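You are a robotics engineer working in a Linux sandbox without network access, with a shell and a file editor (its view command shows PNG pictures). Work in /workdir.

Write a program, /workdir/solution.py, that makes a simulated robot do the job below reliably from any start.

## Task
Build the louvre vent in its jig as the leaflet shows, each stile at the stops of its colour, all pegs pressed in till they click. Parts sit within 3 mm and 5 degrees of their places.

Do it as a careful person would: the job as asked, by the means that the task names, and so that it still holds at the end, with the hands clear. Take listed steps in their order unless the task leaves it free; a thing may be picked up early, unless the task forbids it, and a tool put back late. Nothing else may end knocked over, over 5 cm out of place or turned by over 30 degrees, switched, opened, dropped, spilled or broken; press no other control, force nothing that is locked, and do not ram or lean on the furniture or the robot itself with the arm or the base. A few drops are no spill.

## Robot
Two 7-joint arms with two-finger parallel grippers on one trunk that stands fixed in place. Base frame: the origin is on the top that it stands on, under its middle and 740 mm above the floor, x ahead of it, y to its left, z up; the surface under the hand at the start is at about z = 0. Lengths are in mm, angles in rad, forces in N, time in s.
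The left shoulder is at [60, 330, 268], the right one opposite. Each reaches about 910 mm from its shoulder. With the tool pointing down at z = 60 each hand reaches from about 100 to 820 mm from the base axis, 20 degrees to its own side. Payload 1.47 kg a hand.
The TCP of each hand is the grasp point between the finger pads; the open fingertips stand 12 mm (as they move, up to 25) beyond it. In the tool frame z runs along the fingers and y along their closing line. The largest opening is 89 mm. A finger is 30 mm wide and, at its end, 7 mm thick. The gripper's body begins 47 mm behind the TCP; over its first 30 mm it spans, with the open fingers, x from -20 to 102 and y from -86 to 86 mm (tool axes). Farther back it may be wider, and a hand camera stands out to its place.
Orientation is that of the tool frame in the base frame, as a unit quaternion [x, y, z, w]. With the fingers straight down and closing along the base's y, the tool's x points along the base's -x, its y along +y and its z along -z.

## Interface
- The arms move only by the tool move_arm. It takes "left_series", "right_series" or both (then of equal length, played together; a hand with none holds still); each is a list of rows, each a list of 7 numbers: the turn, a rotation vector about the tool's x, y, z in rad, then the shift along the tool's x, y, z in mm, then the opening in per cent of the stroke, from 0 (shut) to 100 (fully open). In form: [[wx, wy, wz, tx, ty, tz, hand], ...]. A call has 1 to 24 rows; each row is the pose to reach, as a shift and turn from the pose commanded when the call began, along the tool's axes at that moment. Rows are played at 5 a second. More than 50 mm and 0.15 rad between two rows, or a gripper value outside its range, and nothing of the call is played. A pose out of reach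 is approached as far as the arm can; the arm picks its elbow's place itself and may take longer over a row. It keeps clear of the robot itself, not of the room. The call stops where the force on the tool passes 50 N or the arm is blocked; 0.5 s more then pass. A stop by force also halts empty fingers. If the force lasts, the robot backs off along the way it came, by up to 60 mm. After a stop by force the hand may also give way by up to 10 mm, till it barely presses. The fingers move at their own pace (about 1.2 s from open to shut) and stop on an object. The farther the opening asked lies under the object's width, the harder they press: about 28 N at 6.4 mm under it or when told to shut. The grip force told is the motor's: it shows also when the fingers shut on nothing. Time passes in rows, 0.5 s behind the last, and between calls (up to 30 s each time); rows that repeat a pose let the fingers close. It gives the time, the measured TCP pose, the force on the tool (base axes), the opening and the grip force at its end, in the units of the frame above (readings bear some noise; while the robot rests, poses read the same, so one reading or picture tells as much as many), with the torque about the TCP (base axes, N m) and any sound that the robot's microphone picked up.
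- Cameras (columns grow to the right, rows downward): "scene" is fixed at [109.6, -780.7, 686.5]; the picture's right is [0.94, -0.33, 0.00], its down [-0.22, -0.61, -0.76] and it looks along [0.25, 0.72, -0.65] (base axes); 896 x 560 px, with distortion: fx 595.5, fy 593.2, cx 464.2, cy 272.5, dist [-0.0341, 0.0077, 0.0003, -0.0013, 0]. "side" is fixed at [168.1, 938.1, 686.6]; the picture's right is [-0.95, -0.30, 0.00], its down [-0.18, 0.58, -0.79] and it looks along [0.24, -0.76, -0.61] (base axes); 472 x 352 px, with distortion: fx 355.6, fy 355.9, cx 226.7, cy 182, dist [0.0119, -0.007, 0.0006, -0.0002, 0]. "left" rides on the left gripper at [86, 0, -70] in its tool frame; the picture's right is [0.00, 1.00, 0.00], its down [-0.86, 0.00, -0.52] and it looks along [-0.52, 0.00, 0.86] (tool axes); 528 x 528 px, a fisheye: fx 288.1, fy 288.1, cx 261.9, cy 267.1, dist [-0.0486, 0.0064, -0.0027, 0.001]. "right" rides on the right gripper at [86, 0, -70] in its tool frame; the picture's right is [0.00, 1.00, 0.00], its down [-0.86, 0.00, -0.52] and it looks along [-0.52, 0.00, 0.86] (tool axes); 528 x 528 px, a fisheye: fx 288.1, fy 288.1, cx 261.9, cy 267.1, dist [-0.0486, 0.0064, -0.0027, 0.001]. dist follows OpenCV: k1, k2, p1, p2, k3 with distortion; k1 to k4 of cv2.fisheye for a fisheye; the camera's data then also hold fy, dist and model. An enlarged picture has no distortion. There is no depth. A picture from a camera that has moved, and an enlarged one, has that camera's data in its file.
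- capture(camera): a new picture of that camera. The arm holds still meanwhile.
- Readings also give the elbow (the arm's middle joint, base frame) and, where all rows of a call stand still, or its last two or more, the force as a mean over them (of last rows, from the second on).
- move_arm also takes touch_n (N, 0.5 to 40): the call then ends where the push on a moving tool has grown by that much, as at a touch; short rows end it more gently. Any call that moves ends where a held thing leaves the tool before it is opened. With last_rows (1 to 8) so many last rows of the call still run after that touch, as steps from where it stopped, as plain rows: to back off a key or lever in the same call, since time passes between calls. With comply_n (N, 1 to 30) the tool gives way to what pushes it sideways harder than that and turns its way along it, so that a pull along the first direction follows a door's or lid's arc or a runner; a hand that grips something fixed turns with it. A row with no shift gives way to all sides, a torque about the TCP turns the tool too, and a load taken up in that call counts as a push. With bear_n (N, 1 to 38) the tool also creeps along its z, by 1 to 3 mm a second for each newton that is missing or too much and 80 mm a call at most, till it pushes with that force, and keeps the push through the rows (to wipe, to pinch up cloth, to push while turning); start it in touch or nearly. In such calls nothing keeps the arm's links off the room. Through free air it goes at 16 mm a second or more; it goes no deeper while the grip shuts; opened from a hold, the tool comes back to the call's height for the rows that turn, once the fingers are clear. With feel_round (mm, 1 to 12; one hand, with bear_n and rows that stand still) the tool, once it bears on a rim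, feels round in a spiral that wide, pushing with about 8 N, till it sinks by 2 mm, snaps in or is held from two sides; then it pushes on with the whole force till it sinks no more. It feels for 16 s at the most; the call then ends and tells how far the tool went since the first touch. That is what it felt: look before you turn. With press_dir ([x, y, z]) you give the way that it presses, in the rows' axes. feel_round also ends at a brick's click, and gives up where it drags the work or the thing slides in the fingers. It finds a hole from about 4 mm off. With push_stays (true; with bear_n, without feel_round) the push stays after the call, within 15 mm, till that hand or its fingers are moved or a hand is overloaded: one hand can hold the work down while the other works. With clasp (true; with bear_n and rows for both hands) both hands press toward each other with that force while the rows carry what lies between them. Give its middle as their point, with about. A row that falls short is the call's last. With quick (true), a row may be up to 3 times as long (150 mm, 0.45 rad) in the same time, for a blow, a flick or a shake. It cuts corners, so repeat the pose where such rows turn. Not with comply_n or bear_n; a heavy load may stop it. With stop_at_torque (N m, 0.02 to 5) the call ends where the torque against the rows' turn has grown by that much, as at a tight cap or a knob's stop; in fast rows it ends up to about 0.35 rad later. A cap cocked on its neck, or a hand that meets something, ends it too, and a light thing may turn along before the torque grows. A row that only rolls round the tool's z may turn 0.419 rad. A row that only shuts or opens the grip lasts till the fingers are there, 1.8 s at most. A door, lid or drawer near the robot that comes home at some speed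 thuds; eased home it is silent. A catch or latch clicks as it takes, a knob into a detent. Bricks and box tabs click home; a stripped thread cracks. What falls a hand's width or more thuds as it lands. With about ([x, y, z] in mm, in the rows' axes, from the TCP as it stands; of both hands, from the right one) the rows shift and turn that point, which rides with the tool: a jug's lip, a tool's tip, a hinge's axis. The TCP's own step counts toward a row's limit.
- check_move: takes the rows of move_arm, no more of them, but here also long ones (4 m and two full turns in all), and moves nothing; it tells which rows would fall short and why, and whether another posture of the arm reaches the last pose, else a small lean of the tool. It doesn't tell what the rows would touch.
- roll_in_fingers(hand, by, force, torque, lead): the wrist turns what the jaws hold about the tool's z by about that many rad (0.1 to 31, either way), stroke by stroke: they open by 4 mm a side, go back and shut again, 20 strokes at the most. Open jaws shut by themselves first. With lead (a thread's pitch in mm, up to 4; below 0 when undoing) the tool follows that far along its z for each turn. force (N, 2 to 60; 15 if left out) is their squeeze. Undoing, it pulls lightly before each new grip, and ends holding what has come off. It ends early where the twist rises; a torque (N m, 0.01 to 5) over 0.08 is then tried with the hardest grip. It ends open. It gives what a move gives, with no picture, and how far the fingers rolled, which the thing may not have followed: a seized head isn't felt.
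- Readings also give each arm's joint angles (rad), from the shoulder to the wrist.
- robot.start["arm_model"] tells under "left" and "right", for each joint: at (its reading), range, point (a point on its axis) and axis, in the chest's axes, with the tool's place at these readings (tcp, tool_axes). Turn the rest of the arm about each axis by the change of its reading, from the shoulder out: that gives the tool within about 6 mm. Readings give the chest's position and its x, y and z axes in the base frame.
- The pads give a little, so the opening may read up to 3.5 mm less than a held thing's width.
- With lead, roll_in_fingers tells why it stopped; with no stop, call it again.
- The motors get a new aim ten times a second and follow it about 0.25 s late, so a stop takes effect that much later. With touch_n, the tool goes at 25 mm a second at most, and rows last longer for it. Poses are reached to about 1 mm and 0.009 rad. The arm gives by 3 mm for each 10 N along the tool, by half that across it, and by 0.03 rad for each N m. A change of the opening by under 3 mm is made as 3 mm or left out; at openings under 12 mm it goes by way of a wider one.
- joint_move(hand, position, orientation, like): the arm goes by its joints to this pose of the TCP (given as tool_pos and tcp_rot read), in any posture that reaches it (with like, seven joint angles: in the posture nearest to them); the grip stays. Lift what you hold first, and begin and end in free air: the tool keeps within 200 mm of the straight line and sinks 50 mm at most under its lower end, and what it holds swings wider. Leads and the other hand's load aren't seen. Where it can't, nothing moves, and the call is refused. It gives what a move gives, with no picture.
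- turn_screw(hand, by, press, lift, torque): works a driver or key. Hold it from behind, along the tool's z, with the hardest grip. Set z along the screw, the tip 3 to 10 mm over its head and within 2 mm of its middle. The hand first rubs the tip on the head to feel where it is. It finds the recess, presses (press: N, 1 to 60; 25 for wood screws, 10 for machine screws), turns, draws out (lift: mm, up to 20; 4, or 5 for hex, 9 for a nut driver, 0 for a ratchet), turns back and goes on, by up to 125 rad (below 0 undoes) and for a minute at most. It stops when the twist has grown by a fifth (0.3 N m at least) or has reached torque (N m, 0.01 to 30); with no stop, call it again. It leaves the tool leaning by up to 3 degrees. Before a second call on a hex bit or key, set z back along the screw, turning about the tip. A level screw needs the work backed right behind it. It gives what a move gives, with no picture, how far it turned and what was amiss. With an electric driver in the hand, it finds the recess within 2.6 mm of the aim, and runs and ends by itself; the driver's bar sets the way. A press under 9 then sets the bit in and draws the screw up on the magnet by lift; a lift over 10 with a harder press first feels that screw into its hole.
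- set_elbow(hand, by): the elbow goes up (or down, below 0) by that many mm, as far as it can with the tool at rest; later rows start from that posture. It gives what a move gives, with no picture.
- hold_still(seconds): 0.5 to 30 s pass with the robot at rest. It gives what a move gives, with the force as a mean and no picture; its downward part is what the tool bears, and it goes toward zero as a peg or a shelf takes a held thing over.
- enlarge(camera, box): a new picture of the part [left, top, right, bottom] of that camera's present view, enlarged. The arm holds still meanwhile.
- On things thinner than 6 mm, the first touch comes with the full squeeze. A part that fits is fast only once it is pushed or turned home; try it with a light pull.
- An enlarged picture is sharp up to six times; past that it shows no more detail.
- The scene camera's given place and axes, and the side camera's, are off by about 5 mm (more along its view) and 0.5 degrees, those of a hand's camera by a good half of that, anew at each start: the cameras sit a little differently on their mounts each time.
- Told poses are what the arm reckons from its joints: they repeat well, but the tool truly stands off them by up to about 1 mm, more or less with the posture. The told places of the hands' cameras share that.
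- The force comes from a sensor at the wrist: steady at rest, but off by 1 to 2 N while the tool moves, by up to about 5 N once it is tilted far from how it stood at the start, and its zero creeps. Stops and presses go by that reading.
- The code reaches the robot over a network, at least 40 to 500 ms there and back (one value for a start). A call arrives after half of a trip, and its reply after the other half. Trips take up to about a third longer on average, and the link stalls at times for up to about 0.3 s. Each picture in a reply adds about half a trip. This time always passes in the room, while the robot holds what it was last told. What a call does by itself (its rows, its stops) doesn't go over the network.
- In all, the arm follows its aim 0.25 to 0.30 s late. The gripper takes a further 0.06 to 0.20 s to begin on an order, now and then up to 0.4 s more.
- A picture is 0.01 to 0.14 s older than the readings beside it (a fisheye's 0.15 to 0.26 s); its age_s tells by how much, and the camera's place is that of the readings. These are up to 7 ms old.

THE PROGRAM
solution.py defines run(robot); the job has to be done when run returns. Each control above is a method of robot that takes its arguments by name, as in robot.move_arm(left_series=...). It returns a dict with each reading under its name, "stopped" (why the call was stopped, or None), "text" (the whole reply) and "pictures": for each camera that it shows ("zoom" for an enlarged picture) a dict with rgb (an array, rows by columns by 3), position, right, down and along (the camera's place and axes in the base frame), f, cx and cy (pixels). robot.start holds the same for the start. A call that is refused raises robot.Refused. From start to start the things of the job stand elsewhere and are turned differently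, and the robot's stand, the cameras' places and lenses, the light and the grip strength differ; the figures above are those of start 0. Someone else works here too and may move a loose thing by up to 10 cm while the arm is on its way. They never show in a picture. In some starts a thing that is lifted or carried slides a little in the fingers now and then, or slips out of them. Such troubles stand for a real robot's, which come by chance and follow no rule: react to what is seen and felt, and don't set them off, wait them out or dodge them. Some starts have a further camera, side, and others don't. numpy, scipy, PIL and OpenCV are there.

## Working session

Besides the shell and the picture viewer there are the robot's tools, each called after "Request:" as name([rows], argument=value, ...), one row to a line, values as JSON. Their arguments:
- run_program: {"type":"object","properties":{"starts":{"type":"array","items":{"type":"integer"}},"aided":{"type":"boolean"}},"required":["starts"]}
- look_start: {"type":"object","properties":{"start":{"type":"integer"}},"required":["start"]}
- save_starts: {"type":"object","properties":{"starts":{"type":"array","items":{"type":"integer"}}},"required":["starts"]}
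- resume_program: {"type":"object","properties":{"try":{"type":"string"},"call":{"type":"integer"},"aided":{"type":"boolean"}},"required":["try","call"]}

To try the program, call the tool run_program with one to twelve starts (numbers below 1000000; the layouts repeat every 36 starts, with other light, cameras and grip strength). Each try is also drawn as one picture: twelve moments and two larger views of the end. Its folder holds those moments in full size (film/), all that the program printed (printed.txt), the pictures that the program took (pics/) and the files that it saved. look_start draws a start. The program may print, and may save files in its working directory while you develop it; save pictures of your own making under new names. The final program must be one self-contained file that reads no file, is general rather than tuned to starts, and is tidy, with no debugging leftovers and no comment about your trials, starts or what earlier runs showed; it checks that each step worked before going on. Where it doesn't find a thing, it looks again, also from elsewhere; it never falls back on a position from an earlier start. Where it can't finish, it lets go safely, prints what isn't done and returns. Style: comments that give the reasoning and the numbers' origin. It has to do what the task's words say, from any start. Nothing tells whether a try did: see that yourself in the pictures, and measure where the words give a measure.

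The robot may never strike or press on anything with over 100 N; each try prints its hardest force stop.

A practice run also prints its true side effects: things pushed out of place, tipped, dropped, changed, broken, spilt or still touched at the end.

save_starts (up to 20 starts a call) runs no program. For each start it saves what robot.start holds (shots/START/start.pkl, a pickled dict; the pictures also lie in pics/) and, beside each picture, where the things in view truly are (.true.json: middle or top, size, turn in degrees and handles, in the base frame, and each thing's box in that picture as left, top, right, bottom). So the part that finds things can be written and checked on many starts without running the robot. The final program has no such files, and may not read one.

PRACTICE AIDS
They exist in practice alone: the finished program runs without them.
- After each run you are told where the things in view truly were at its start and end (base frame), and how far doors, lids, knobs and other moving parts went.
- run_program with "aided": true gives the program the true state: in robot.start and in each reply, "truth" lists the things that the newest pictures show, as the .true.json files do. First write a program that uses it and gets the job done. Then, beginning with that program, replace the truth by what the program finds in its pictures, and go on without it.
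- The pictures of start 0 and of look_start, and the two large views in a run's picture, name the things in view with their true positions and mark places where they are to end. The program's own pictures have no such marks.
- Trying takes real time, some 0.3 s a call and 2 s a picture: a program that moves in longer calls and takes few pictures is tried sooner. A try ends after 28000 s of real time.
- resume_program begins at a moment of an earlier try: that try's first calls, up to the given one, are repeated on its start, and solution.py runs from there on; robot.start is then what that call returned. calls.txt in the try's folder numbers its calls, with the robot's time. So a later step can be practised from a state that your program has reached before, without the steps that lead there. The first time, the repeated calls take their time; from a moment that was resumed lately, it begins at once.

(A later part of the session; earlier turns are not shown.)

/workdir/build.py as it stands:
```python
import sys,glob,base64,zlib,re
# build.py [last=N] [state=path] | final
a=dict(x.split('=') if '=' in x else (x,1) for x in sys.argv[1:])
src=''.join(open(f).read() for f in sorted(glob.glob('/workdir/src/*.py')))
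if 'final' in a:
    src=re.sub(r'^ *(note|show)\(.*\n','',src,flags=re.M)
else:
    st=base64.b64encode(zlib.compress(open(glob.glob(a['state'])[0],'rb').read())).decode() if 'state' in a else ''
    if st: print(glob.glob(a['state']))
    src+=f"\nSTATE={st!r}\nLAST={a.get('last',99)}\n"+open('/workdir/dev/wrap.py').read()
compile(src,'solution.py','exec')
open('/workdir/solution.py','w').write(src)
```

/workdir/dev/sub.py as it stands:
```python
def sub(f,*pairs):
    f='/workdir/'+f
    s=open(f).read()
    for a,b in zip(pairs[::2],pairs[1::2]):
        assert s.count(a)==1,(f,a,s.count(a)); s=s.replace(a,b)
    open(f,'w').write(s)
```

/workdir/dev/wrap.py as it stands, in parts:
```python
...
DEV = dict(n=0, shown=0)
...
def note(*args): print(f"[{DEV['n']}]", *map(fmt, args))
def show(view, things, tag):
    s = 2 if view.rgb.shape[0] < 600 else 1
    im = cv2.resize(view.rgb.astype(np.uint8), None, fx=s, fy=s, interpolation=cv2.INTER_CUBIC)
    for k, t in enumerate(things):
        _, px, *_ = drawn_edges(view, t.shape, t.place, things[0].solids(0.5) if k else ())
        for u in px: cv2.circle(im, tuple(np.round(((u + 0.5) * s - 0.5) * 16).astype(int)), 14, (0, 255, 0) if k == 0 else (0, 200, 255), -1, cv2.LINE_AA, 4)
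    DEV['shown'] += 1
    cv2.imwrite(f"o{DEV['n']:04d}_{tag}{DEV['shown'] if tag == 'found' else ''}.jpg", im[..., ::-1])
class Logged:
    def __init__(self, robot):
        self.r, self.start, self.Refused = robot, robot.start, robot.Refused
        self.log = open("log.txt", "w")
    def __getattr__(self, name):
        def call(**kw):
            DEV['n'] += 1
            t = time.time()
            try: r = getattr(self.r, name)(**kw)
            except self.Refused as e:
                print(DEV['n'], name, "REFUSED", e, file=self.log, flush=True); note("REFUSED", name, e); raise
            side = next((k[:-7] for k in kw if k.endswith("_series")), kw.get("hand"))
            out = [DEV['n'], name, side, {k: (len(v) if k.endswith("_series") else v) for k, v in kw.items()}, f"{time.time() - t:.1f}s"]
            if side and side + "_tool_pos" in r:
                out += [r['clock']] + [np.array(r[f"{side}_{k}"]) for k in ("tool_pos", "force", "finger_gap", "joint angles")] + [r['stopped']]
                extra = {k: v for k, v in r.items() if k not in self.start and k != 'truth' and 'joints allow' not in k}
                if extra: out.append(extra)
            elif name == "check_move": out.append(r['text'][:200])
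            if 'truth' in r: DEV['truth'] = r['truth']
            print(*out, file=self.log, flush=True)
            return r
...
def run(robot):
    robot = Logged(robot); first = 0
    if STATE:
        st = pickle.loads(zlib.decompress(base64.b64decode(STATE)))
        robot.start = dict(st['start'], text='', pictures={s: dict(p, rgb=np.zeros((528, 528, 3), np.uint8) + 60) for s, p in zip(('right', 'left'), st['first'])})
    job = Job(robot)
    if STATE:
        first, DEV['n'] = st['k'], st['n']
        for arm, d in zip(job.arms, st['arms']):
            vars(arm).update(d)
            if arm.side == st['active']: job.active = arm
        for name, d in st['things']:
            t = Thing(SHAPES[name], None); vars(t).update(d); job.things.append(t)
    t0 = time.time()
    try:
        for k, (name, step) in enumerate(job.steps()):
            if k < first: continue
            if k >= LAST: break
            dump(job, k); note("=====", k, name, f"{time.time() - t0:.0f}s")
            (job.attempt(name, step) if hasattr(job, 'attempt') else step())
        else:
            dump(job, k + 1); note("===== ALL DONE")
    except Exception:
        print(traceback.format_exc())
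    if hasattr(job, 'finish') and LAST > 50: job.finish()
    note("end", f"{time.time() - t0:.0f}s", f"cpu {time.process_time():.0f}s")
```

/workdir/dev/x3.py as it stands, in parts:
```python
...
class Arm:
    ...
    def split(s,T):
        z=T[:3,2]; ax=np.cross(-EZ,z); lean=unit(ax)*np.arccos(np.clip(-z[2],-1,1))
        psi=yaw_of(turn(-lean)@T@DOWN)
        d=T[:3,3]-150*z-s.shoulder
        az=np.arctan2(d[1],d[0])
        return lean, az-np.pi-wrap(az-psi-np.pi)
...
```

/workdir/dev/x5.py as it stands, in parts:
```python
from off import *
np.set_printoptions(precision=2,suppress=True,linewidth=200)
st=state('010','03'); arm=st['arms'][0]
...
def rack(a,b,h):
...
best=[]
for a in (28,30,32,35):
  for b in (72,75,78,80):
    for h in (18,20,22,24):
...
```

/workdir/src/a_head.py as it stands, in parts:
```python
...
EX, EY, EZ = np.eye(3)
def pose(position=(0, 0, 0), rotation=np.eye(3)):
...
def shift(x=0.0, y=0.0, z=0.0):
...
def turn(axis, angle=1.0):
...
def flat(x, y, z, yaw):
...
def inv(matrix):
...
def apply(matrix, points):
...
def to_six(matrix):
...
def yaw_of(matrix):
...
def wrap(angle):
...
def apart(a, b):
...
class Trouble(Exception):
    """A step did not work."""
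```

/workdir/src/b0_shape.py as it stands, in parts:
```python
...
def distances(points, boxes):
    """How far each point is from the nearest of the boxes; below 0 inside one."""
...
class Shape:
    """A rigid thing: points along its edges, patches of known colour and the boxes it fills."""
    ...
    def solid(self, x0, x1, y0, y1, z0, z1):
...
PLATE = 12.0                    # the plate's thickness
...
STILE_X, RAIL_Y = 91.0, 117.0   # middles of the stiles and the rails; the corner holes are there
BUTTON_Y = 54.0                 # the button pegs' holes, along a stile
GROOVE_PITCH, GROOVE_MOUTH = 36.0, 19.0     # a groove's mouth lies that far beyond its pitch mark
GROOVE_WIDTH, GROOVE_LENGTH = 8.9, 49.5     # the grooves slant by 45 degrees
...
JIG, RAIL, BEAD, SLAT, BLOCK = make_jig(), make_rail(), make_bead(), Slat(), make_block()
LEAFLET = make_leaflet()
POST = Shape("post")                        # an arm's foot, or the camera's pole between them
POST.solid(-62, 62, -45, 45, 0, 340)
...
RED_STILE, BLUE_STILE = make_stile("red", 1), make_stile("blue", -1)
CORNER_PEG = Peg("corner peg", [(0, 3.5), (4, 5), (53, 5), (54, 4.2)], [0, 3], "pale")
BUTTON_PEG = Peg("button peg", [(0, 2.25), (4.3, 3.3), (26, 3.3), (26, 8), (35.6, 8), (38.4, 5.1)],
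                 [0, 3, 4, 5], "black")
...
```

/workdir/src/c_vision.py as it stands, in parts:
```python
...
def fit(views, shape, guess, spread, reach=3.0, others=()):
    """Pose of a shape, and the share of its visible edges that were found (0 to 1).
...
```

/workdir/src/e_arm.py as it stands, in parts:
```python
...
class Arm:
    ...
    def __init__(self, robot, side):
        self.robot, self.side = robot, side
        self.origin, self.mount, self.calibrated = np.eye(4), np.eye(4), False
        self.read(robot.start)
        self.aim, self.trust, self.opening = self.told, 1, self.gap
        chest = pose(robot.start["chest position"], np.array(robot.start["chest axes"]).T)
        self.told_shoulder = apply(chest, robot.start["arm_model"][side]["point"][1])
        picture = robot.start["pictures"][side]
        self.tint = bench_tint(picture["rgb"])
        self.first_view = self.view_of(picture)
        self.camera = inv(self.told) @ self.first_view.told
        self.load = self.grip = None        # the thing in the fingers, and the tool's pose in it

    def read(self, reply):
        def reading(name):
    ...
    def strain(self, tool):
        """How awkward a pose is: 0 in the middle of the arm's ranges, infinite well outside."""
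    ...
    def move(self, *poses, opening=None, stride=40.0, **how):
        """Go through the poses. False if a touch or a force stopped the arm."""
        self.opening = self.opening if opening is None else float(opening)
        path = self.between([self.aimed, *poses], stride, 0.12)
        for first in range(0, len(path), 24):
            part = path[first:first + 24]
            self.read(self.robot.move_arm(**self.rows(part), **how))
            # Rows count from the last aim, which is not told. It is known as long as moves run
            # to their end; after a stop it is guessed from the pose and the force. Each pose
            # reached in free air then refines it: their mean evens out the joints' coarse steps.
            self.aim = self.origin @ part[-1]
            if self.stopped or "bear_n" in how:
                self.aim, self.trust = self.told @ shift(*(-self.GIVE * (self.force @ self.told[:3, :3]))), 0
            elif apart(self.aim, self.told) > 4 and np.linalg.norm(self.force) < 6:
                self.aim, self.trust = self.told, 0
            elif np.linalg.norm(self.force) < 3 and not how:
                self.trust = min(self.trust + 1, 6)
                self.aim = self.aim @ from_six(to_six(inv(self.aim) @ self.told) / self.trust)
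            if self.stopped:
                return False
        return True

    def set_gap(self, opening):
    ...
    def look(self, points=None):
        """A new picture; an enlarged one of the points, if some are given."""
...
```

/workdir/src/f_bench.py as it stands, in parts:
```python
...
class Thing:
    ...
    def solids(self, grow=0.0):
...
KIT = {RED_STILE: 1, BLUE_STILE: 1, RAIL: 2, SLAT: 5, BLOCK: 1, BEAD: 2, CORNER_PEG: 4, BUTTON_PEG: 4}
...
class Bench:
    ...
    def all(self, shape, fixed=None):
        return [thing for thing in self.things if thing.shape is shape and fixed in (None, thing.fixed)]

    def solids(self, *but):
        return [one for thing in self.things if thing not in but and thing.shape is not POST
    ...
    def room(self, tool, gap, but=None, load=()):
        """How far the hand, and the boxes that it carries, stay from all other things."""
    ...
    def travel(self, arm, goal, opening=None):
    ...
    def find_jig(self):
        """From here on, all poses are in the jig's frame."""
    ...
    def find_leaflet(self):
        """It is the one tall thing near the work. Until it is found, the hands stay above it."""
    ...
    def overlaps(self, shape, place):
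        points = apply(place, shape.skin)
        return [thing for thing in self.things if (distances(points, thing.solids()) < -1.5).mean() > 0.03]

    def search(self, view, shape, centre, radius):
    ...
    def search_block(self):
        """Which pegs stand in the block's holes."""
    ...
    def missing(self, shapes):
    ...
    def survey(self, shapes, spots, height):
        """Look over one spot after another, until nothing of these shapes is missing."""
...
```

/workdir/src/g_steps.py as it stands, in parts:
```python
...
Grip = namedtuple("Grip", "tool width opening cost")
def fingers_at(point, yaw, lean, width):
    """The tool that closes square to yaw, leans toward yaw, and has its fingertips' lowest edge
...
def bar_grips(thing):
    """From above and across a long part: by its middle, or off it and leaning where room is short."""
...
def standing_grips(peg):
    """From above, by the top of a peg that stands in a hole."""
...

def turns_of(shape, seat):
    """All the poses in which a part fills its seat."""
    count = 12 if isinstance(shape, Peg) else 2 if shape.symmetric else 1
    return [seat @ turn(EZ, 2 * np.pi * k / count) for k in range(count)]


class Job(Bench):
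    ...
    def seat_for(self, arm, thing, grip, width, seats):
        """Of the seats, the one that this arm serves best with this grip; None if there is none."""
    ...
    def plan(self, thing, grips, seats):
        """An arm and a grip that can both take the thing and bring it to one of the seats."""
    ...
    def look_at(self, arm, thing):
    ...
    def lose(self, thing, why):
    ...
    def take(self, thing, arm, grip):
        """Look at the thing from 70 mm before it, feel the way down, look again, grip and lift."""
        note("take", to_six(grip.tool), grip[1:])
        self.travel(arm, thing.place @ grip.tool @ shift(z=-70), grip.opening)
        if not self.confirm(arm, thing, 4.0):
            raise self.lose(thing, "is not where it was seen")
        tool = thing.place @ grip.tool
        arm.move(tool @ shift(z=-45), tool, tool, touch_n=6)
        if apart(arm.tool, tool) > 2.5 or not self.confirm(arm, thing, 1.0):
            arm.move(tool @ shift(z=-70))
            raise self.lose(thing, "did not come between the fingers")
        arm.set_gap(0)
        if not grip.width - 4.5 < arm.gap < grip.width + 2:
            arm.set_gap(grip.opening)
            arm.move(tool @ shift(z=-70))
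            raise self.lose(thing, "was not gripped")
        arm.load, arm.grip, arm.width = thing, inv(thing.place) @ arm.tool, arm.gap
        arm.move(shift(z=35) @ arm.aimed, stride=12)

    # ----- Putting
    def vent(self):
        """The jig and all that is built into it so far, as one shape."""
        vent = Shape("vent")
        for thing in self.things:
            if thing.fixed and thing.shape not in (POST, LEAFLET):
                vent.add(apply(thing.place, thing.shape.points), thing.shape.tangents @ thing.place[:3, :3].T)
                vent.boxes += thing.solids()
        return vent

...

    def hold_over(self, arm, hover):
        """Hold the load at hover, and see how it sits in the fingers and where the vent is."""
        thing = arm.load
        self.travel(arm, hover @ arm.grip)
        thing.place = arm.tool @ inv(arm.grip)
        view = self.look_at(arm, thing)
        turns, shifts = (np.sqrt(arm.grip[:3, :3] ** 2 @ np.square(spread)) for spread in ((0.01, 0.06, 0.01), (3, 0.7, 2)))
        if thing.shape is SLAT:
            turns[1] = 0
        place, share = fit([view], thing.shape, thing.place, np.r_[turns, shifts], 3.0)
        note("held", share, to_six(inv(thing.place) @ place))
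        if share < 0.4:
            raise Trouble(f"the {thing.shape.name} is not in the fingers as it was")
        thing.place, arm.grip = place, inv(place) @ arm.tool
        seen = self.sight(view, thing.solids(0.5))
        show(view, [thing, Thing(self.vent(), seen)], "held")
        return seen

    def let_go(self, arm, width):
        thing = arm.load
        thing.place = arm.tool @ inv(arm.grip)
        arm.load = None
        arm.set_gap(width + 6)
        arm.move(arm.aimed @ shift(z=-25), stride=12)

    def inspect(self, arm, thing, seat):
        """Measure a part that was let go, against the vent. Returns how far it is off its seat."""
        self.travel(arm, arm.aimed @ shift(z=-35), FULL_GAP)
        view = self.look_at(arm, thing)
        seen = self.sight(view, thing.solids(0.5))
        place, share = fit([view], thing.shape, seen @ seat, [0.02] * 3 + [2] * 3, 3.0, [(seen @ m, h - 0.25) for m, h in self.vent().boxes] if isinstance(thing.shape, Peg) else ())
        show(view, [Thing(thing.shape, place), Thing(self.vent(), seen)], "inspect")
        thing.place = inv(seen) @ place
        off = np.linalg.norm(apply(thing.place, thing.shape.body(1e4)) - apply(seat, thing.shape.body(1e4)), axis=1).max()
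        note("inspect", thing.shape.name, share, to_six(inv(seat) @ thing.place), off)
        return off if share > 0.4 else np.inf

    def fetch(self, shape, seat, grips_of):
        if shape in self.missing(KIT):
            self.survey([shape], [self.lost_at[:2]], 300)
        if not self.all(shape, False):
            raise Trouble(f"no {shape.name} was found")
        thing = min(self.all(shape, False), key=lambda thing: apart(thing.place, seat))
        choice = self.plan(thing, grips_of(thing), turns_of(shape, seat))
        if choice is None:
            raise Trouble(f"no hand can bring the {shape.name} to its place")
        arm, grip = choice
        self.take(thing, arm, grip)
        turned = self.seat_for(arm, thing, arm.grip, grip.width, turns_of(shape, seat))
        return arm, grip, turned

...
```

View /tmp/a.png

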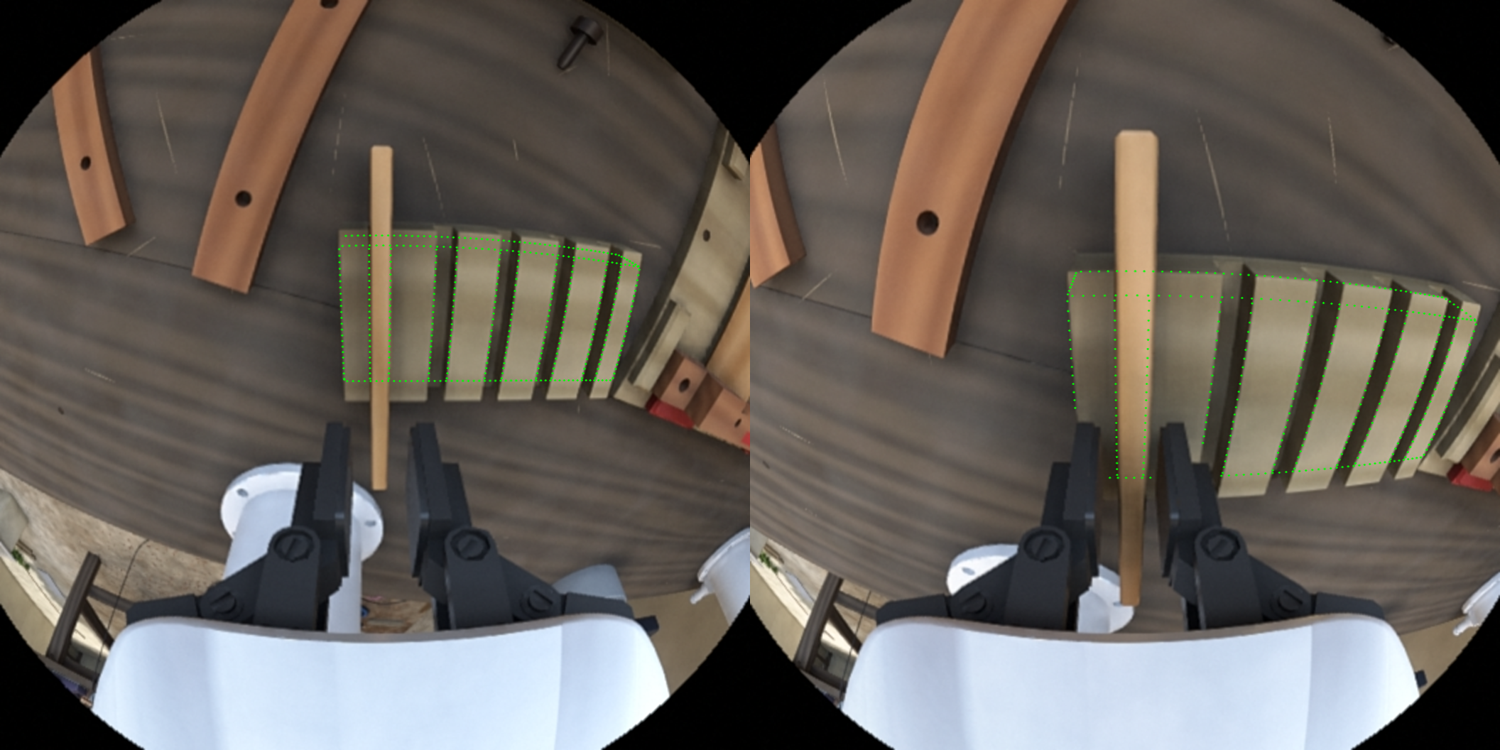

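```bash
cd /workdir; sed -i 's/for a in (28,30,32,35)/for a in (42,45,48)/; s/for b in (72,75,78,80)/for b in (76,78,80)/' dev/x5.py; python3 dev/x5.py | tail -6 | cut -c1-120
python3 - <<'E'
import sys; sys.path.insert(0,'dev')
from sub import sub
sub('src/b0_shape.py','''POST = Shape("post") ''','''RACK = Shape("rack")                        # x along the slats that stand in it
RACK.solid(-46, 46, -79, 79, 0, 22)
POST = Shape("post") ''')
sub('src/e_arm.py','''            if self.stopped:
                return False
''','''            if self.load and self.gap < self.width - 3:
                raise Trouble(f"the {self.load.shape.name} slipped out of the fingers")
            if self.stopped:
                return False
''','''        self.load = self.grip = None        # the thing in the fingers, and the tool's pose in it
''','''        self.load = self.grip = None        # the thing in the fingers, and the tool's pose in it
        self.width = 0.0                    # what the opening read when it was gripped
''')
s=open('src/g_steps.py').read()
a=s.index('    def let_go('); b=s.index('    def inspect(')
s=s[:a]+'''    def let_go(self, arm):
        thing = arm.load
        thing.place = arm.tool @ inv(arm.grip)
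        arm.load = None
        arm.set_gap(arm.width + 7)
        arm.move(arm.aimed @ shift(z=-25), stride=12)

    def lay_down(self, arm, place):
        """Set the load down by touch, at a place where it can rest."""
        thing = arm.load
        self.travel(arm, shift(z=35) @ place @ arm.grip)
        arm.move(shift(z=-2) @ place @ arm.grip, stride=5, touch_n=4)
        self.let_go(arm)
        thing.place = place

'''+s[b:]
a=s.index('    def fetch(');
s=s[:a]+'''    def free_places(self, thing, grips_of, seats):
        """Places on the bare bench from which the thing could be brought to one of the seats."""
        rest = inv(shift(*thing.middle[:2])) @ thing.place
        others = [one for other in self.things if other is not thing for one in other.solids()]
        spots = np.array(list(itertools.product(range(-120, 121, 40), range(-440, 441, 40), [10])), float)
        clear = distances(spots, others) - thing.shape.radius
        options = []
        for spot, yaw in itertools.product(spots[np.argsort(-np.minimum(clear, 60) + np.linalg.norm(spots, axis=1) / 20)[:12]], np.arange(8) * np.pi / 4):
            place = flat(*spot[:2], 0, yaw) @ rest
            options.append((np.linalg.norm(spot - thing.middle) / 100, len(options), place))
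        grips = grips_of(thing)
        good = []
        for _, _, place in sorted(options):
            ways = [(grip.cost + arm.strain(place @ grip.tool) + min(arm.strain(seat @ grip.tool) for seat in seats), k, j)
                    for j, arm in enumerate(self.arms) for k, grip in enumerate(grips) if grip.cost == 0]
            cost, k, j = min(ways)
            if cost < 3 and self.room(place @ grips[k].tool, grips[k].opening, thing) > 12:
                good.append(place)
            if len(good) > 11:
                break
        return good

    def move_clear(self, thing, seats):
        """Lay a thing that can't be gripped as its seat needs, or not by the right arm, somewhere better."""
        places = self.free_places(thing, fitting_grips, seats)
        choice = places and self.plan(thing, carrying_grips(thing), places)
        if not choice:
            raise Trouble(f"no hand can get at the {thing.shape.name}")
        arm, grip = choice
        self.take(thing, arm, grip)
        self.lay_down(arm, self.seat_for(arm, thing, arm.grip, grip.width, places))

    def fetch(self, shape, seat):
        """Take a loose part. Returns the arm, and the seat turned as suits that arm."""
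        if shape in self.missing(KIT):
            self.survey([shape], [self.lost_at[:2]], 300)
        loose, seats = sorted(self.all(shape, False), key=lambda thing: apart(thing.place, seat)), turns_of(shape, seat)
        if not loose:
            raise Trouble(f"no {shape.name} was found")
        for thing in loose + loose[:1]:
            choice = self.plan(thing, fitting_grips(thing), seats)
            if choice:
                arm, grip = choice
                self.take(thing, arm, grip)
                return arm, self.seat_for(arm, thing, arm.grip, grip.width, seats)
            if thing is loose[-1]:
                self.move_clear(loose[0], seats)
        raise Trouble(f"no hand can bring the {shape.name} to its place")

    def lay_in(self, shape, seat, way):
        """way: the part's poses as it goes in, in the seat's frame; the first is where to look."""
        arm, turned = self.fetch(shape, seat)
        thing = arm.load
        way = [seat @ step @ inv(seat) @ turned for step in way]
        for _ in range(3):
            seen = self.hold_over(arm, way[0])
            arm.move(seen @ way[1] @ arm.grip)
            arm.move(*[seen @ step @ arm.grip for step in way[2:]], stride=4, touch_n=12)
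            short = (inv(seen @ turned) @ arm.tool @ inv(arm.grip))[2, 3]
            note("in", to_six(inv(seen @ turned) @ arm.tool @ inv(arm.grip)), arm.force)
            if short < 3:
                break
            arm.move(seen @ turned @ shift(z=apart(way[0], turned)) @ arm.grip, stride=8)
        else:
            raise Trouble(f"the {shape.name} does not go into its seat")
        self.let_go(arm)
        if self.inspect(arm, thing, turned) > 3.5:
            raise Trouble(f"the {shape.name} is not in its seat")
        thing.fixed = True

    def put_stile(self, shape, side):
        self.lay_in(shape, flat(STILE_X * side, 0, PLATE, -np.pi / 2), [shift(z=22), shift(z=14), shift(z=-2.5)])

    def put_slat(self, k):
        ends = [apply(stile.place, (k * GROOVE_PITCH + GROOVE_MOUTH, 0, 40)) for stile in self.all(RED_STILE) + self.all(BLUE_STILE)]
        mouth = pose((ends[0] + ends[1]) / 2) @ turn(EZ, np.arctan2(*(ends[1] - ends[0])[1::-1]))
        seat = mouth @ turn(EX, np.pi / 4) @ shift(z=22 - GROOVE_LENGTH)
        way = [shift(x, y, z) @ turn(EY, tip) for x, y, z, tip in (
            (-1.5, 1.5, 68, 0.05), (-1.5, 1.5, 61, 0.05), (-1.5, 1.5, 52, 0.05), (1.5, 1.5, 52, 0.05), (1.5, 1.5, 48.5, 0),
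            (1.0, -0.8, 47.5, 0), (0, -0.6, 40, 0), (0, 0, 30, 0), (0, 0, -3, 0))]
        self.lay_in(SLAT, seat, way)

    def put_rail(self, side):
        tip = turn(EY, 0.04)
        out = 1.5 * side
        way = [shift(-1.5, out, 34) @ tip, shift(-1.5, out, 28) @ tip, shift(-1.5, out, 20.5) @ tip, shift(1.6, out, 20.5) @ tip,
               shift(1.0, out, 14), shift(0, out / 3, 5), shift(0, 0, -2.5)]
        self.lay_in(RAIL, shift(0, RAIL_Y * side, PLATE), way)

    def put_bead(self, stile):
        self.lay_in(BEAD, stile.place @ shift(z=40), [shift(z=10), shift(z=5), shift(z=-1.5)])

    def put_peg(self, shape, holder, mouth):
        arm, turned = self.fetch(shape, holder.place @ mouth @ shift(z=-10))
        peg = arm.load
        spin = inv(holder.place @ mouth) @ turned @ shift(z=10)
        seen = self.hold_over(arm, holder.place @ mouth @ spin @ shift(z=8), holder)
        hole = seen @ holder.place @ mouth @ spin
        arm.move(hole @ shift(z=3) @ arm.grip)
        for z in (-3, -7, -10.5) + ((-18, -24, -30) if shape is CORNER_PEG else ()):
            ok = arm.move(hole @ shift(z=z) @ arm.grip, stride=2, touch_n=5)
            note("in", to_six(inv(hole) @ arm.tool @ inv(arm.grip)), arm.force, arm.stopped)
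            if not ok:
                break
        self.let_go(arm)
        view = self.look_at(arm, peg)
        show(view, [peg], "freed")
        depth = 40 if shape is CORNER_PEG else 26
        peg.place = hole @ shift(z=-depth)
        choice = self.plan(peg, pressing_grips(peg), [peg.place])
        arm, grip = choice
        tool = peg.place @ grip.tool
        self.travel(arm, shift(z=depth + 5) @ tool, 0)
        show(self.look_at(arm, peg), [peg], "before")
        arm.move(tool, stride=4, touch_n=4)
        note("touch", to_six(inv(tool) @ arm.tool), arm.force, arm.stopped)
        start = arm.aimed
        for k in range(1, 20):
            ok = arm.move(shift(z=-1.5 * k) @ start, stride=2)
            note("press", to_six(inv(tool) @ arm.tool)[3:], arm.force, arm.stopped, "CLICK" * ("click" in arm.said))
            if "click" in arm.said:
                note(arm.said)
            if not ok or arm.force[2] > 40:
                break
        arm.move(shift(z=30) @ tool)
        self.inspect(arm, peg, holder.place @ mouth @ spin @ shift(z=-depth))
        peg.fixed = True

    def attempt(self, name, step):
        for _ in range(4):
            try:
                return step()
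            except Trouble as trouble:
                print(f"{name}: {trouble}")
                for arm in self.arms:
                    if arm.load and arm.gap < arm.width - 3:
                        arm.load.place = arm.tool @ inv(arm.grip)
                        self.lose(arm.load, "")
                        arm.load = None
                    if arm.load:
                        self.lay_down(arm, arm.taken_from)
        raise Trouble(name)

    def prepare(self):
        self.find_jig()
        self.find_leaflet()
        self.survey([RED_STILE, BLUE_STILE, RAIL], [(0, -300), (-100, -350), (100, -350)], 380)
        self.survey([SLAT, BLOCK, BEAD, BUTTON_PEG], [(-40, 330), (160, 330), (0, 500)], 360)
        slats = self.all(SLAT)
        self.things.append(Thing(RACK, flat(*np.mean([slat.middle[:2] for slat in slats], 0), 0, yaw_of(slats[0].place)), True))
        self.search_block()

    def steps(self):
        yield "look round", self.prepare
        yield "red stile", lambda: self.put_stile(RED_STILE, -1)
        yield "blue stile", lambda: self.put_stile(BLUE_STILE, 1)
        for k in range(-2, 3):
            yield f"slat {k + 3}", functools.partial(self.put_slat, k)
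        for side in (-1, 1):
            yield "rail", functools.partial(self.put_rail, side)
        for rail, x in itertools.product(self.all(RAIL), (-STILE_X, STILE_X)):
            yield "corner peg", functools.partial(self.put_peg, CORNER_PEG, rail, shift(x, 0, 40))
        for stile in self.all(RED_STILE) + self.all(BLUE_STILE):
            yield "cover bead", functools.partial(self.put_bead, stile)
        for bead, x in itertools.product(self.all(BEAD), (-BUTTON_Y, BUTTON_Y)):
            yield "button peg", functools.partial(self.put_peg, BUTTON_PEG, bead, shift(x, 0, 12))
'''
open('src/g_steps.py','w').write(s)
sub('src/g_steps.py','''def turns_of(''','''def lying_grips(peg, along, level, leans, width):
    """Across a lying peg, so that the fingertips' edge crosses its axis that far from its tip."""
    point, axis = apply(peg.place, along * EZ), peg.place[:3, 2]
    yaw, grips = np.arctan2(axis[1], axis[0]), []
    for lean, spare in itertools.product(leans, (10, 5)):
        # The fingertips' lowest corner is at level, and the crossing that far up along their edge.
        up = min((point[2] - level) / max(np.sin(lean), 0.01), 30)
        middle = flat(*point[:2], level, yaw) @ shift((up - 15) * np.cos(lean))
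        grips += [Grip(inv(peg.place) @ tool, width, width + spare, abs(lean - max(leans)) * 4 + (spare < 10))
                  for tool in fingers_at(middle[:3, 3], yaw, lean, width)]
    return grips


def standing(thing):
    return thing.place[2, 2] > 0.9


def fitting_grips(thing):
    """The grips with which a part can go into its seat."""
    if not isinstance(thing.shape, Peg):
        return bar_grips(thing)
    if standing(thing):
        return standing_grips(thing)
    return lying_grips(thing, thing.shape.length - 13.5, 1.5, (0.85, 0.72, 0.6), thing.shape.width)


def carrying_grips(thing):
    """All the grips with which a part can at least be moved."""
    if not isinstance(thing.shape, Peg) or standing(thing):
        return fitting_grips(thing)
    point, axis = apply(thing.place, (thing.shape.length - 7) * EZ), thing.place[:3, 2]
    yaw, width = np.arctan2(axis[1], axis[0]), thing.shape.width
    return [Grip(inv(thing.place) @ tool, width, width + spare, abs(along) / 8 + abs(lean) * 4 + (spare < 10))
            for along, lean, spare in itertools.product((0, -12, 12), (0, -0.25, 0.25), (10, 5))
            for tool in fingers_at(apply(flat(*point[:2], 1.5, yaw), along * EX), yaw, lean, width)]


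def pressing_grips(peg):
    """The shut fingertips on a peg's top."""
    return [Grip(tool @ shift(z=15 * abs(np.tan(lean))), 0, 0, abs(lean) * 16)
            for yaw, lean in itertools.product(np.arange(6) * np.pi / 6, (0, -0.2, 0.2))
            for tool in fingers_at((0, 0, peg.shape.length), yaw, lean, 0)]


def turns_of(''',
'''        arm.move(shift(z=35) @ arm.aimed, stride=12)
''','''        arm.taken_from = thing.place
        way_out = thing.place[:3, 2] if thing.shape is SLAT else EZ
        arm.move(pose(35 * way_out) @ arm.aimed, stride=12)
''',
'''    def hold_over(self, arm, hover):''','''    def hold_over(self, arm, hover, holder=None):''',
'''        show(view, [thing, Thing(self.vent(), seen)], "held")
''','''        if holder:
            place, share = fit([view], holder.shape, seen @ holder.place, [0.001, 0.001, 0.005, 1, 1, 0.2], 1.5,
                               thing.solids(0.5) + [(seen @ m, h) for m, h in self.solids(holder, thing)])
            note("holder", share, to_six(inv(seen @ holder.place) @ place))
            seen = place @ inv(holder.place)
        show(view, [thing, Thing(self.vent(), seen)], "held")
''',
'''            if thing.fixed and thing.shape not in (POST, LEAFLET):
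''','''            if thing.fixed and thing.shape not in (POST, LEAFLET, RACK):
''',
'''        place, share = fit([view], thing.shape, seen @ seat, [0.02] * 3 + [2] * 3, 3.0,''',
'''        place, share = fit([view], thing.shape, seen @ seat, [0.02, 0.02 * (thing.shape is not SLAT), 0.02] + [2] * 3, 3.0,''')
sub('src/f_bench.py','''        return [thing for thing in self.things if (distances(points, thing.solids()) < -1.5).mean() > 0.03]
''','''        return [thing for thing in self.things
                if (thing.shape, shape) != (RACK, SLAT) and (distances(points, thing.solids()) < -1.5).mean() > 0.03]
''')
sub('dev/wrap.py','''    DEV['shown'] += 1
''','''    DEV['shown'] += 1
    if DEV.get('truth') and tag != 'found':
        o = DEV['job'].active.origin; m = apply(o, things[0].middle)
        c = [t for t in DEV['truth'] if things[0].shape.name.split()[-1] in t['name'] and 'middle' in t]
        if c:
            t = min(c, key=lambda t: np.linalg.norm(t['middle'] - m)); print("      true-est", tag, ((t['middle'] - m) @ o[:3, :3]).round(1))
''','''    job = Job(robot)
''','''    job = DEV['job'] = Job(robot)
''','''            if k < first: continue
''','''            if k < first or any(s in name for s in SKIP): continue
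''','''if 'truth' in r: DEV''','''if r.get('truth'): DEV''')
sub('build.py','''\\nLAST={a.get('last',99)}\\n"''','''\\nLAST={a.get('last',99)}\\nSKIP={[s for s in a.get('skip','').split(',') if s]}\\n"''')
E
python3 -c "
import json,glob;d=json.load(open(glob.glob('shots/0/pics/*scene.true.json')[0]));print(str(d)[:500])"; python3 build.py skip=slat
```

```text
(np.float64(0.7533695853035152), 45, 78, 20, array([ 0.  ,  0.  ,  0.  ,  0.1 , -0.18,  1.95]))
(np.float64(0.7387016617625675), 45, 78, 22, array([ 0.  ,  0.  ,  0.  , -0.1 , -0.18, -0.05]))
(np.float64(0.7165706206299611), 45, 78, 18, array([-0.  ,  0.  ,  0.  ,  0.26, -0.32,  3.75]))
(np.float64(0.7026708894401696), 45, 78, 24, array([ 0.  ,  0.  ,  0.  , -0.15, -0.16, -2.02]))
(np.float64(0.7026644493647787), 45, 80, 20, array([ 0.  , -0.  ,  0.  ,  0.13, -0.08,  2.02]))
(np.float64(0.6989477343075929), 45, 76, 20, array([-0.  ,  0.  ,  0.  ,  0.01, -0.47,  1.61]))
{'time_s': 0.0, 'things': [{'name': 'red-marked stile', 'centre': [383.0, -179.0, 20.0], 'size': [264.0, 32.0, 40.0], 'yaw': -3.0, 'tilt': 0, 'foot_top_z': [0.0, 40.0], 'box': [412, 297, 578, 359]}, {'name': 'lapped rail', 'centre': [411.0, -323.0, 20.0], 'size': [30.0, 214.0, 40.0], 'yaw': 90.0, 'tilt': 0, 'foot_top_z': [0.0, 40.0], 'box': [479, 353, 627, 420]}, {'name': 'cover bead', 'centre': [335.0, 402.0, 6.0], 'size': [200.0, 32.0, 12.0], 'yaw': -4.0, 'tilt': 0, 'foot_top_z': [0.0, 12.0], 
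```

```bash
cd /workdir; sed -i "s/'middle' in t\]/'centre' in t]/; s/t\['middle'\]/t['centre']/g" dev/wrap.py; sed -i 's/RACK.solid(-46, 46, -79, 79, 0, 22)/RACK.solid(-45, 45, -78, 78, 0, 22)/' src/b0_shape.py; python3 build.py skip=slat
```

```text
(no output)
```

Request:
run_program(starts=[0], aided=true)

```text
start 0: the program ran to its end; ended at 694 s after 550 calls; force stops 0; side effects: none; picture: runs/012_start0/film.png
truly, at the start (base frame, mm): red-marked stile middle [383.0, -179.0, 20.0], turned -3.0 degrees; lapped rail middle [411.0, -323.0, 20.0], turned 90.0 degrees; cover bead middle [335.0, 402.0, 6.0], turned -4.0 degrees; blue-marked stile middle [339.0, -241.0, 20.0], turned 4.0 degrees; lapped rail middle [366.0, -413.0, 20.0], turned 77.0 degrees; cover bead middle [335.0, 534.0, 6.0], turned -151.0 degrees; louvre slat middle [242.0, 328.0, 30.0], turned 93.0 degrees; louvre slat middle [251.0, 300.0, 30.0], turned 93.0 degrees; louvre slat middle [261.0, 271.0, 30.0], turned 93.0 degrees; louvre slat middle [270.0, 242.0, 30.0], turned 93.0 degrees; louvre slat middle [279.0, 214.0, 30.0], turned 93.0 degrees; corner peg middle [472.0, 331.0, 35.0], turned -90.0 degrees; button peg middle [597.0, 386.0, 6.0], turned -50.0 degrees; corner peg middle [472.0, 297.0, 35.0], turned -90.0 degrees; button peg middle [421.0, 280.0, 6.0], turned 124.0 degrees; corner peg middle [472.0, 263.0, 35.0], turned -90.0 degrees
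truly, at the end (base frame, mm): red-marked stile middle [274.0, 14.0, 32.0], turned -90.0 degrees; lapped rail middle [366.0, -102.0, 32.0], turned 90.0 degrees; cover bead middle [274.0, 16.0, 58.0], turned -91.0 degrees; blue-marked stile middle [456.0, 15.0, 32.0], turned -90.0 degrees; lapped rail middle [366.0, 131.0, 32.0], turned 90.0 degrees; cover bead middle [457.0, 14.0, 58.0], turned 90.0 degrees; louvre slat middle [242.0, 328.0, 30.0], turned 93.0 degrees; louvre slat middle [251.0, 300.0, 30.0], turned 93.0 degrees; louvre slat middle [261.0, 271.0, 30.0], turned 93.0 degrees; louvre slat middle [270.0, 242.0, 30.0], turned 93.0 degrees; louvre slat middle [279.0, 214.0, 30.0], turned 93.0 degrees; corner peg middle [275.0, 131.0, 45.0], turned -121.0 degrees; button peg middle [123.0, -29.0, 7.0], turned -130.0 degrees; corner peg middle [456.0, 132.0, 43.0], turned -120.0 degrees; button peg middle [456.0, 68.0, 59.0], turned 123.0 degrees; corner peg middle [456.0, -102.0, 43.0], turned -150.0 degrees
one 
[496] sight 0.58 <[ 0.  -0.2  0.1] [-1.  -0.4  0.6]>
      true-est inspect [-148.2    6.1  -52.2]
[496] inspect button peg 0.06 <[-0.8 -0.9  0. ] [-1.5  2.4  1.3]> 3.93
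[496] ===== 19 button peg 937s
[498] take <[-123.2   -0.5 -130.8] [-22.3  -0.2  29.4]> (np.float64(16.0), np.float64(26.0), 1.0)
[500] confirm button peg left 0.69 <[0.2 0.8 0. ] [ 0.8 -1.  -0.9]>
      true-est take [ -94.4 -109.9   38. ]
[502] confirm button peg left 0.69 <[-0.  -0.1 -0. ] [-0.   0.2 -0.4]>
      true-est take [ -94.  -110.1   38. ]
[513] take <[-173.6   -0.7  -47.1] [-19.6  -0.1  42.4]> (np.float64(16.0), np.float64(26.0), 0.0)
[515] confirm button peg right 0.68 <[0.3 0.3 0. ] [-1.7 -1.1 -1.2]>
      true-est take [ 14.1 162.7  36.5]
[517] confirm button peg right 0.75 <[-0.  -0.7 -0. ] [ 0.5 -0.4  1.2]>
      true-est take [ 13.7 163.9  36.6]
[522] held 0.60 <[ 0.1 -0.4  0. ] [-1.8 -1.1  0.1]>
[522] sight 0.00 <[0. 0. 0.] [0. 0. 0.]>
[522] holder 0.00 <[ 0. -0.  0.] [0. 0. 0.]>
      true-est held [  2.4  64.1 -45.9]
[524] in <[-0.   0.2 -0. ] [-0.4 -0.5 -3.3]> [-0.1  0.3  1.2] None
[525] in <[-0.   0.2 -0. ] [-0.2 -0.3 -7.1]> [-0.2  0.   1.3] None
[526] in <[-0.   0.2 -0. ] [ -0.3  -0.2 -10.5]> [-0.1  0.2  1.4] None
      true-est freed [  0.6  62.9 -27.6]
      true-est before [  0.3  62.6 -12.1]
[534] touch <[-0. -0.  0.] [  0.8  -0.1 -14.4]> [0.6 0.1 0.8] stopped in row 7 (right hand): the force on the tool changed by as much as was asked; the commanded pose now lies on the row's line, as far along as the tool got
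[535] press [  0.84  -0.11 -14.3 ] [0.1 0.1 2.7] None 
[536] press [  1.47  -0.02 -14.1 ] [-0.1 -0.1  7.9] None 
[537] press [  2.51  -0.64 -14.19] [-0.7  0.1 11.9] None 
[538] press [  3.43  -0.84 -13.98] [-1.1 -0.2 13.6] None 
[539] press [  3.44  -1.42 -13.88] [-1.7 -0.2 17.1] None 
[540] press [  3.92  -2.17 -14.08] [-2.6 -0.1 19.3] None 
[541] press [  4.69  -2.05 -14.07] [-2.8  0.  20.7] None 
[542] press [  5.05  -2.03 -14.07] [-3.6 -2.2 25.4] None 
[543] press [  5.24  -1.91 -14.07] [-4.2 -3.3 27.8] None 
[544] press [  5.51  -1.84 -13.77] [-3.4 -4.1 31.2] None 
[545] press [  5.5   -2.06 -13.67] [-3.8 -5.1 33.5] None 
[546] press [  5.63  -2.02 -13.67] [-4.7 -7.  38.1] None 
[547] press [  5.74  -1.85 -13.67] [-4.9 -8.1 40.6] None 
[550] sight 0.42 <[ 0.1 -0.2 -0. ] [ 0.2 -0.2  2.6]>
      true-est inspect [  3.3  62.4 -15.6]
[550] inspect button peg 0.25 <[-0.4 -1.   0. ] [-2.7  0.4  1.2]> 3.62
[550] ===== ALL DONE
[550] end 1038s cpu 40s
```

```bash
cd /workdir; grep -v '^\[[0-9]*\] \(cand\|hole\)' runs/012_start0/printed.txt | cut -c1-170 | sed -n '18,112p'
```

```text
[77] sight 0.68 <[-0. -0. -0.] [-0.7 -0.7  0.2]>
      true-est held [ 0.7 -1.9 -0.4]
[79] in <[-0.2 -0.4  0.2] [-0.1 -0.4  3.5]> [ 0.3  0.2 -1.8]
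[82] held 0.73 <[ 0.  -1.3 -0.3] [0.7 0.1 0.1]>
[82] sight 0.67 <[-0.1 -0.  -0. ] [-0.8 -0.7  0.3]>
      true-est held [ 1.3 -1.4  0. ]
[84] in <[-0.1  0.  -0.2] [ 0.3  0.2 -0.2]> [-1.9  2.9  7.1]
[88] sight 0.75 <[-0.1 -0.   0. ] [-1.  -0.7  0.3]>
      true-est inspect [ 1.  -2.  -0.8]
[88] inspect red stile 0.74 <[ 0.   0.5 -0.1] [0.1 0.2 0.1]> 1.24
[88] ===== 2 blue stile 135s
[91] take <[-180.    0.    0.] [ 0.  -0.  42.5]> (32, 46, np.float64(0.0))
[93] confirm blue stile right 0.89 <[-0.1  0.1 -0.1] [-0.6 -0.1 -0.6]>
      true-est take [0.8 0.1 1.1]
[95] confirm blue stile right 0.85 <[-0.1  0.1  0.1] [-0.2 -0.3  0.3]>
      true-est take [1.  0.4 0.9]
[100] held 0.77 <[-0.1  0.1 -0.3] [ 1.6 -1.4 -0.2]>
[100] sight 0.78 <[-0.1 -0.   0.1] [-0.9 -0.2 -0.6]>
      true-est held [ 1.8 -0.3  0.9]
[102] in <[-0.1  0.3 -0.2] [-0.1  0.5 -0.3]> [-0.9 -0.8  3.4]
[106] sight 0.76 <[-0.1  0.   0. ] [-0.4 -0.3 -0. ]>
      true-est inspect [ 1.7 -0.3  0.6]
[106] inspect blue stile 0.78 <[ 0.1  0.4 -0.1] [ 0.2 -0.1 -0.2]> 1.29
[106] ===== 8 rail 160s
[108] take <[-180.    0.    0.] [ 0.  -0.  51.7]> (30, 44, np.float64(0.0))
[110] confirm rail right 0.92 <[-0.1  0.  -0.1] [-0.3 -0.3  0.3]>
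      true-est take [ 1.4 -0.2  0.5]
[112] confirm rail right 0.88 <[-0.   0.2 -0. ] [-0.1 -0.1 -0.2]>
      true-est take [ 1.5 -0.1  0.8]
[117] held 0.80 <[ 0.4  0.1 -0.1] [ 0.3 -0.8 -0.2]>
[117] sight 0.81 <[-0.1  0.   0. ] [-0.1 -0.4 -0.1]>
      true-est held [1.  0.4 0.8]
[119] in <[ 0.1 -0.1 -0.1] [ 0.8  0.2 -0.5]> [ 0.  -1.2  2.9]
[123] sight 0.75 <[-0.2  0.3  0.1] [ 0.2 -0.   0.1]>
      true-est inspect [1.4 0.  1.7]
[123] inspect rail 0.88 <[ 0.2  0.4 -0.1] [ 0.2 -0.  -1.6]> 2.50
[123] ===== 9 rail 186s
[125] take <[  0. 180.   0.] [-0.   0.  51.7]> (30, 44, np.float64(0.0))
[127] confirm rail right 0.93 <[-0.  -0.1 -0.1] [ 0.  -0.1  0.1]>
      true-est take [ 1.3 -0.3  1. ]
[129] confirm rail right 0.88 <[-0.2 -0.1 -0.1] [0.  0.4 0.1]>
      true-est take [1.4 0.2 0.9]
[134] held 0.80 <[-0.4 -0.2  0. ] [ 0.7  0.5 -0.6]>
[134] sight 0.76 <[-0.2  0.4  0. ] [-0.2 -0.4 -0.2]>
      true-est held [1.8 0.5 1. ]
[136] in <[-0.1 -0.1 -0.1] [-0.1 -0.6 -0.3]> [-2.6 -1.6  2.6]
[140] sight 0.76 <[-0.3  0.3  0. ] [ 0.  -0.2 -0.2]>
      true-est inspect [1.4 0.7 1.7]
[140] inspect rail 0.87 <[ 0.  -0.3 -0.1] [-0.3 -0.3 -0.6]> 1.25
[140] ===== 10 corner peg 214s
[143] take <[-127.3  127.3    0. ] [-0.  -0.  67.9]> (np.float64(10.0), np.float64(20.0), 0)
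[145] confirm corner peg left 0.41 <[-0.2  0.  -0. ] [ 0.2  0.3 -0.6]>
      true-est take [ 0.8 33.6 -0.1]
[147] confirm corner peg left 0.62 <[ 0. -0.  0.] [-0.2  0.4  0.4]>
      true-est take [ 1.1 33.8 -0.5]
[152] held 0.74 <[-0.4 -0.   0. ] [ 0.6  1.4 -0.1]>
[152] sight 0.60 <[-0.1 -0.2  0.4] [-0.7  0.9  1.3]>
[152] holder 0.80 <[0. 0. 0.] [ 0.  -0.   0.1]>
      true-est held [146.2 379.1 -80.3]
[154] in <[-0.2 -0.   0.2] [ 0.4  0.1 -3.2]> [0.3 0.1 0.1] None
[155] in <[-0.2 -0.   0.2] [ 0.2 -0.4 -6.5]> [0.2 0.3 0.1] None
[156] in <[-0.3  0.1  0.2] [  0.6  -0.  -11.1]> [-0.1  0.   0. ] None
[157] in <[-0.2 -0.   0.2] [  0.5   0.  -17.9]> [0.1 0.  0.1] None
[158] in <[-0.2 -0.   0.2] [  0.3  -0.3 -23.4]> [0.1 0.3 0.1] None
[159] in <[-0.1  0.   0.2] [  0.   -0.2 -26.3]> [ 0.   0.3 -0.1] stopped in row 3 (left hand): the force on the tool changed by as much as was asked; the commanded pose n
      true-est freed [145.7 380.1 -48.2]
      true-est before [145.9 380.  -34.5]
[167] touch <[ 0.  -0.3  0.3] [ -0.1   0.2 -13. ]> [0.  0.1 0.8] stopped in row 11 (left hand): the force on the tool changed by as much as was asked; the commanded pose 
[168] press [  0.23   0.08 -12.98] [0.2 0.2 2.4] None 
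[169] press [  0.46   0.31 -10.28] [ 0.1 -0.1  4.3] None 
[170] press [ 0.7   0.1  -9.38] [-0.5  0.4  5.9] None 
[171] press [ 1.    0.38 -9.19] [-0.1  0.1  7.5] None 
[172] press [ 1.12  0.57 -9.09] [-0.5  1.7 10.2] None 
[173] press [ 1.29  0.67 -8.99] [-1.5  4.3 14.8] None 
[174] press [ 1.29  0.67 -8.89] [-2.3  3.8 16.6] None 
[175] press [ 1.47  0.77 -8.79] [-3.3  5.7 20.8] None 
[176] press [ 1.55  0.82 -8.99] [-3.8  6.7 23.2] None 
[177] press [ 1.81  0.97 -8.89] [-4.4  7.7 25.4] None 
[178] press [ 2.35  1.05 -8.69] [-5.3  9.8 29.8] None 
[179] press [ 2.52  1.15 -8.69] [-4.6  8.3 30.7] None 
[180] press [ 2.78  1.3  -8.5 ] [-5.5 10.2 34.5] None 
[181] press [ 2.87  1.35 -8.3 ] [-6.3 11.4 37.2] None 
[182] press [ 3.27  1.46 -8.2 ] [-7.4 13.  40.9] None 
[185] sight 0.57 <[ 0.2 -0.4  0.1] [-0.8  0.   0.5]>
      true-est inspect [145.1 383.2 -33.8]
[185] inspect corner peg 0.43 <[0.7 1.  0. ] [-0.3 -2.7  1.1]> 3.64
[185] ===== 11 corner peg 291s
[187] take <[-127.3  127.3    0. ] [-0.  -0.  67.9]> (np.float64(10.0), np.float64(20.0), 0)
[189] confirm corner peg left 0.44 <[-0.1 -0.   0. ] [-0.3  0.8 -0.8]>
      true-est take [1.4 0.  0.2]
[191] confirm corner peg left 0.56 <[-0.5  0.1  0. ] [ 0.3 -0.2  0.3]>
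      true-est take [ 1.3 -0.3 -0.1]
[196] held 0.73 <[ 1.  -0.8 -0. ] [-0.4  0.8  0.6]>
[196] sight 0.44 <[-0.3  0.  -0.1] [-0.2  0.9  0.3]>
[196] holder 0.66 <[ 0.  -0.   0.6] [-0.1 -0.7  0.1]>
```

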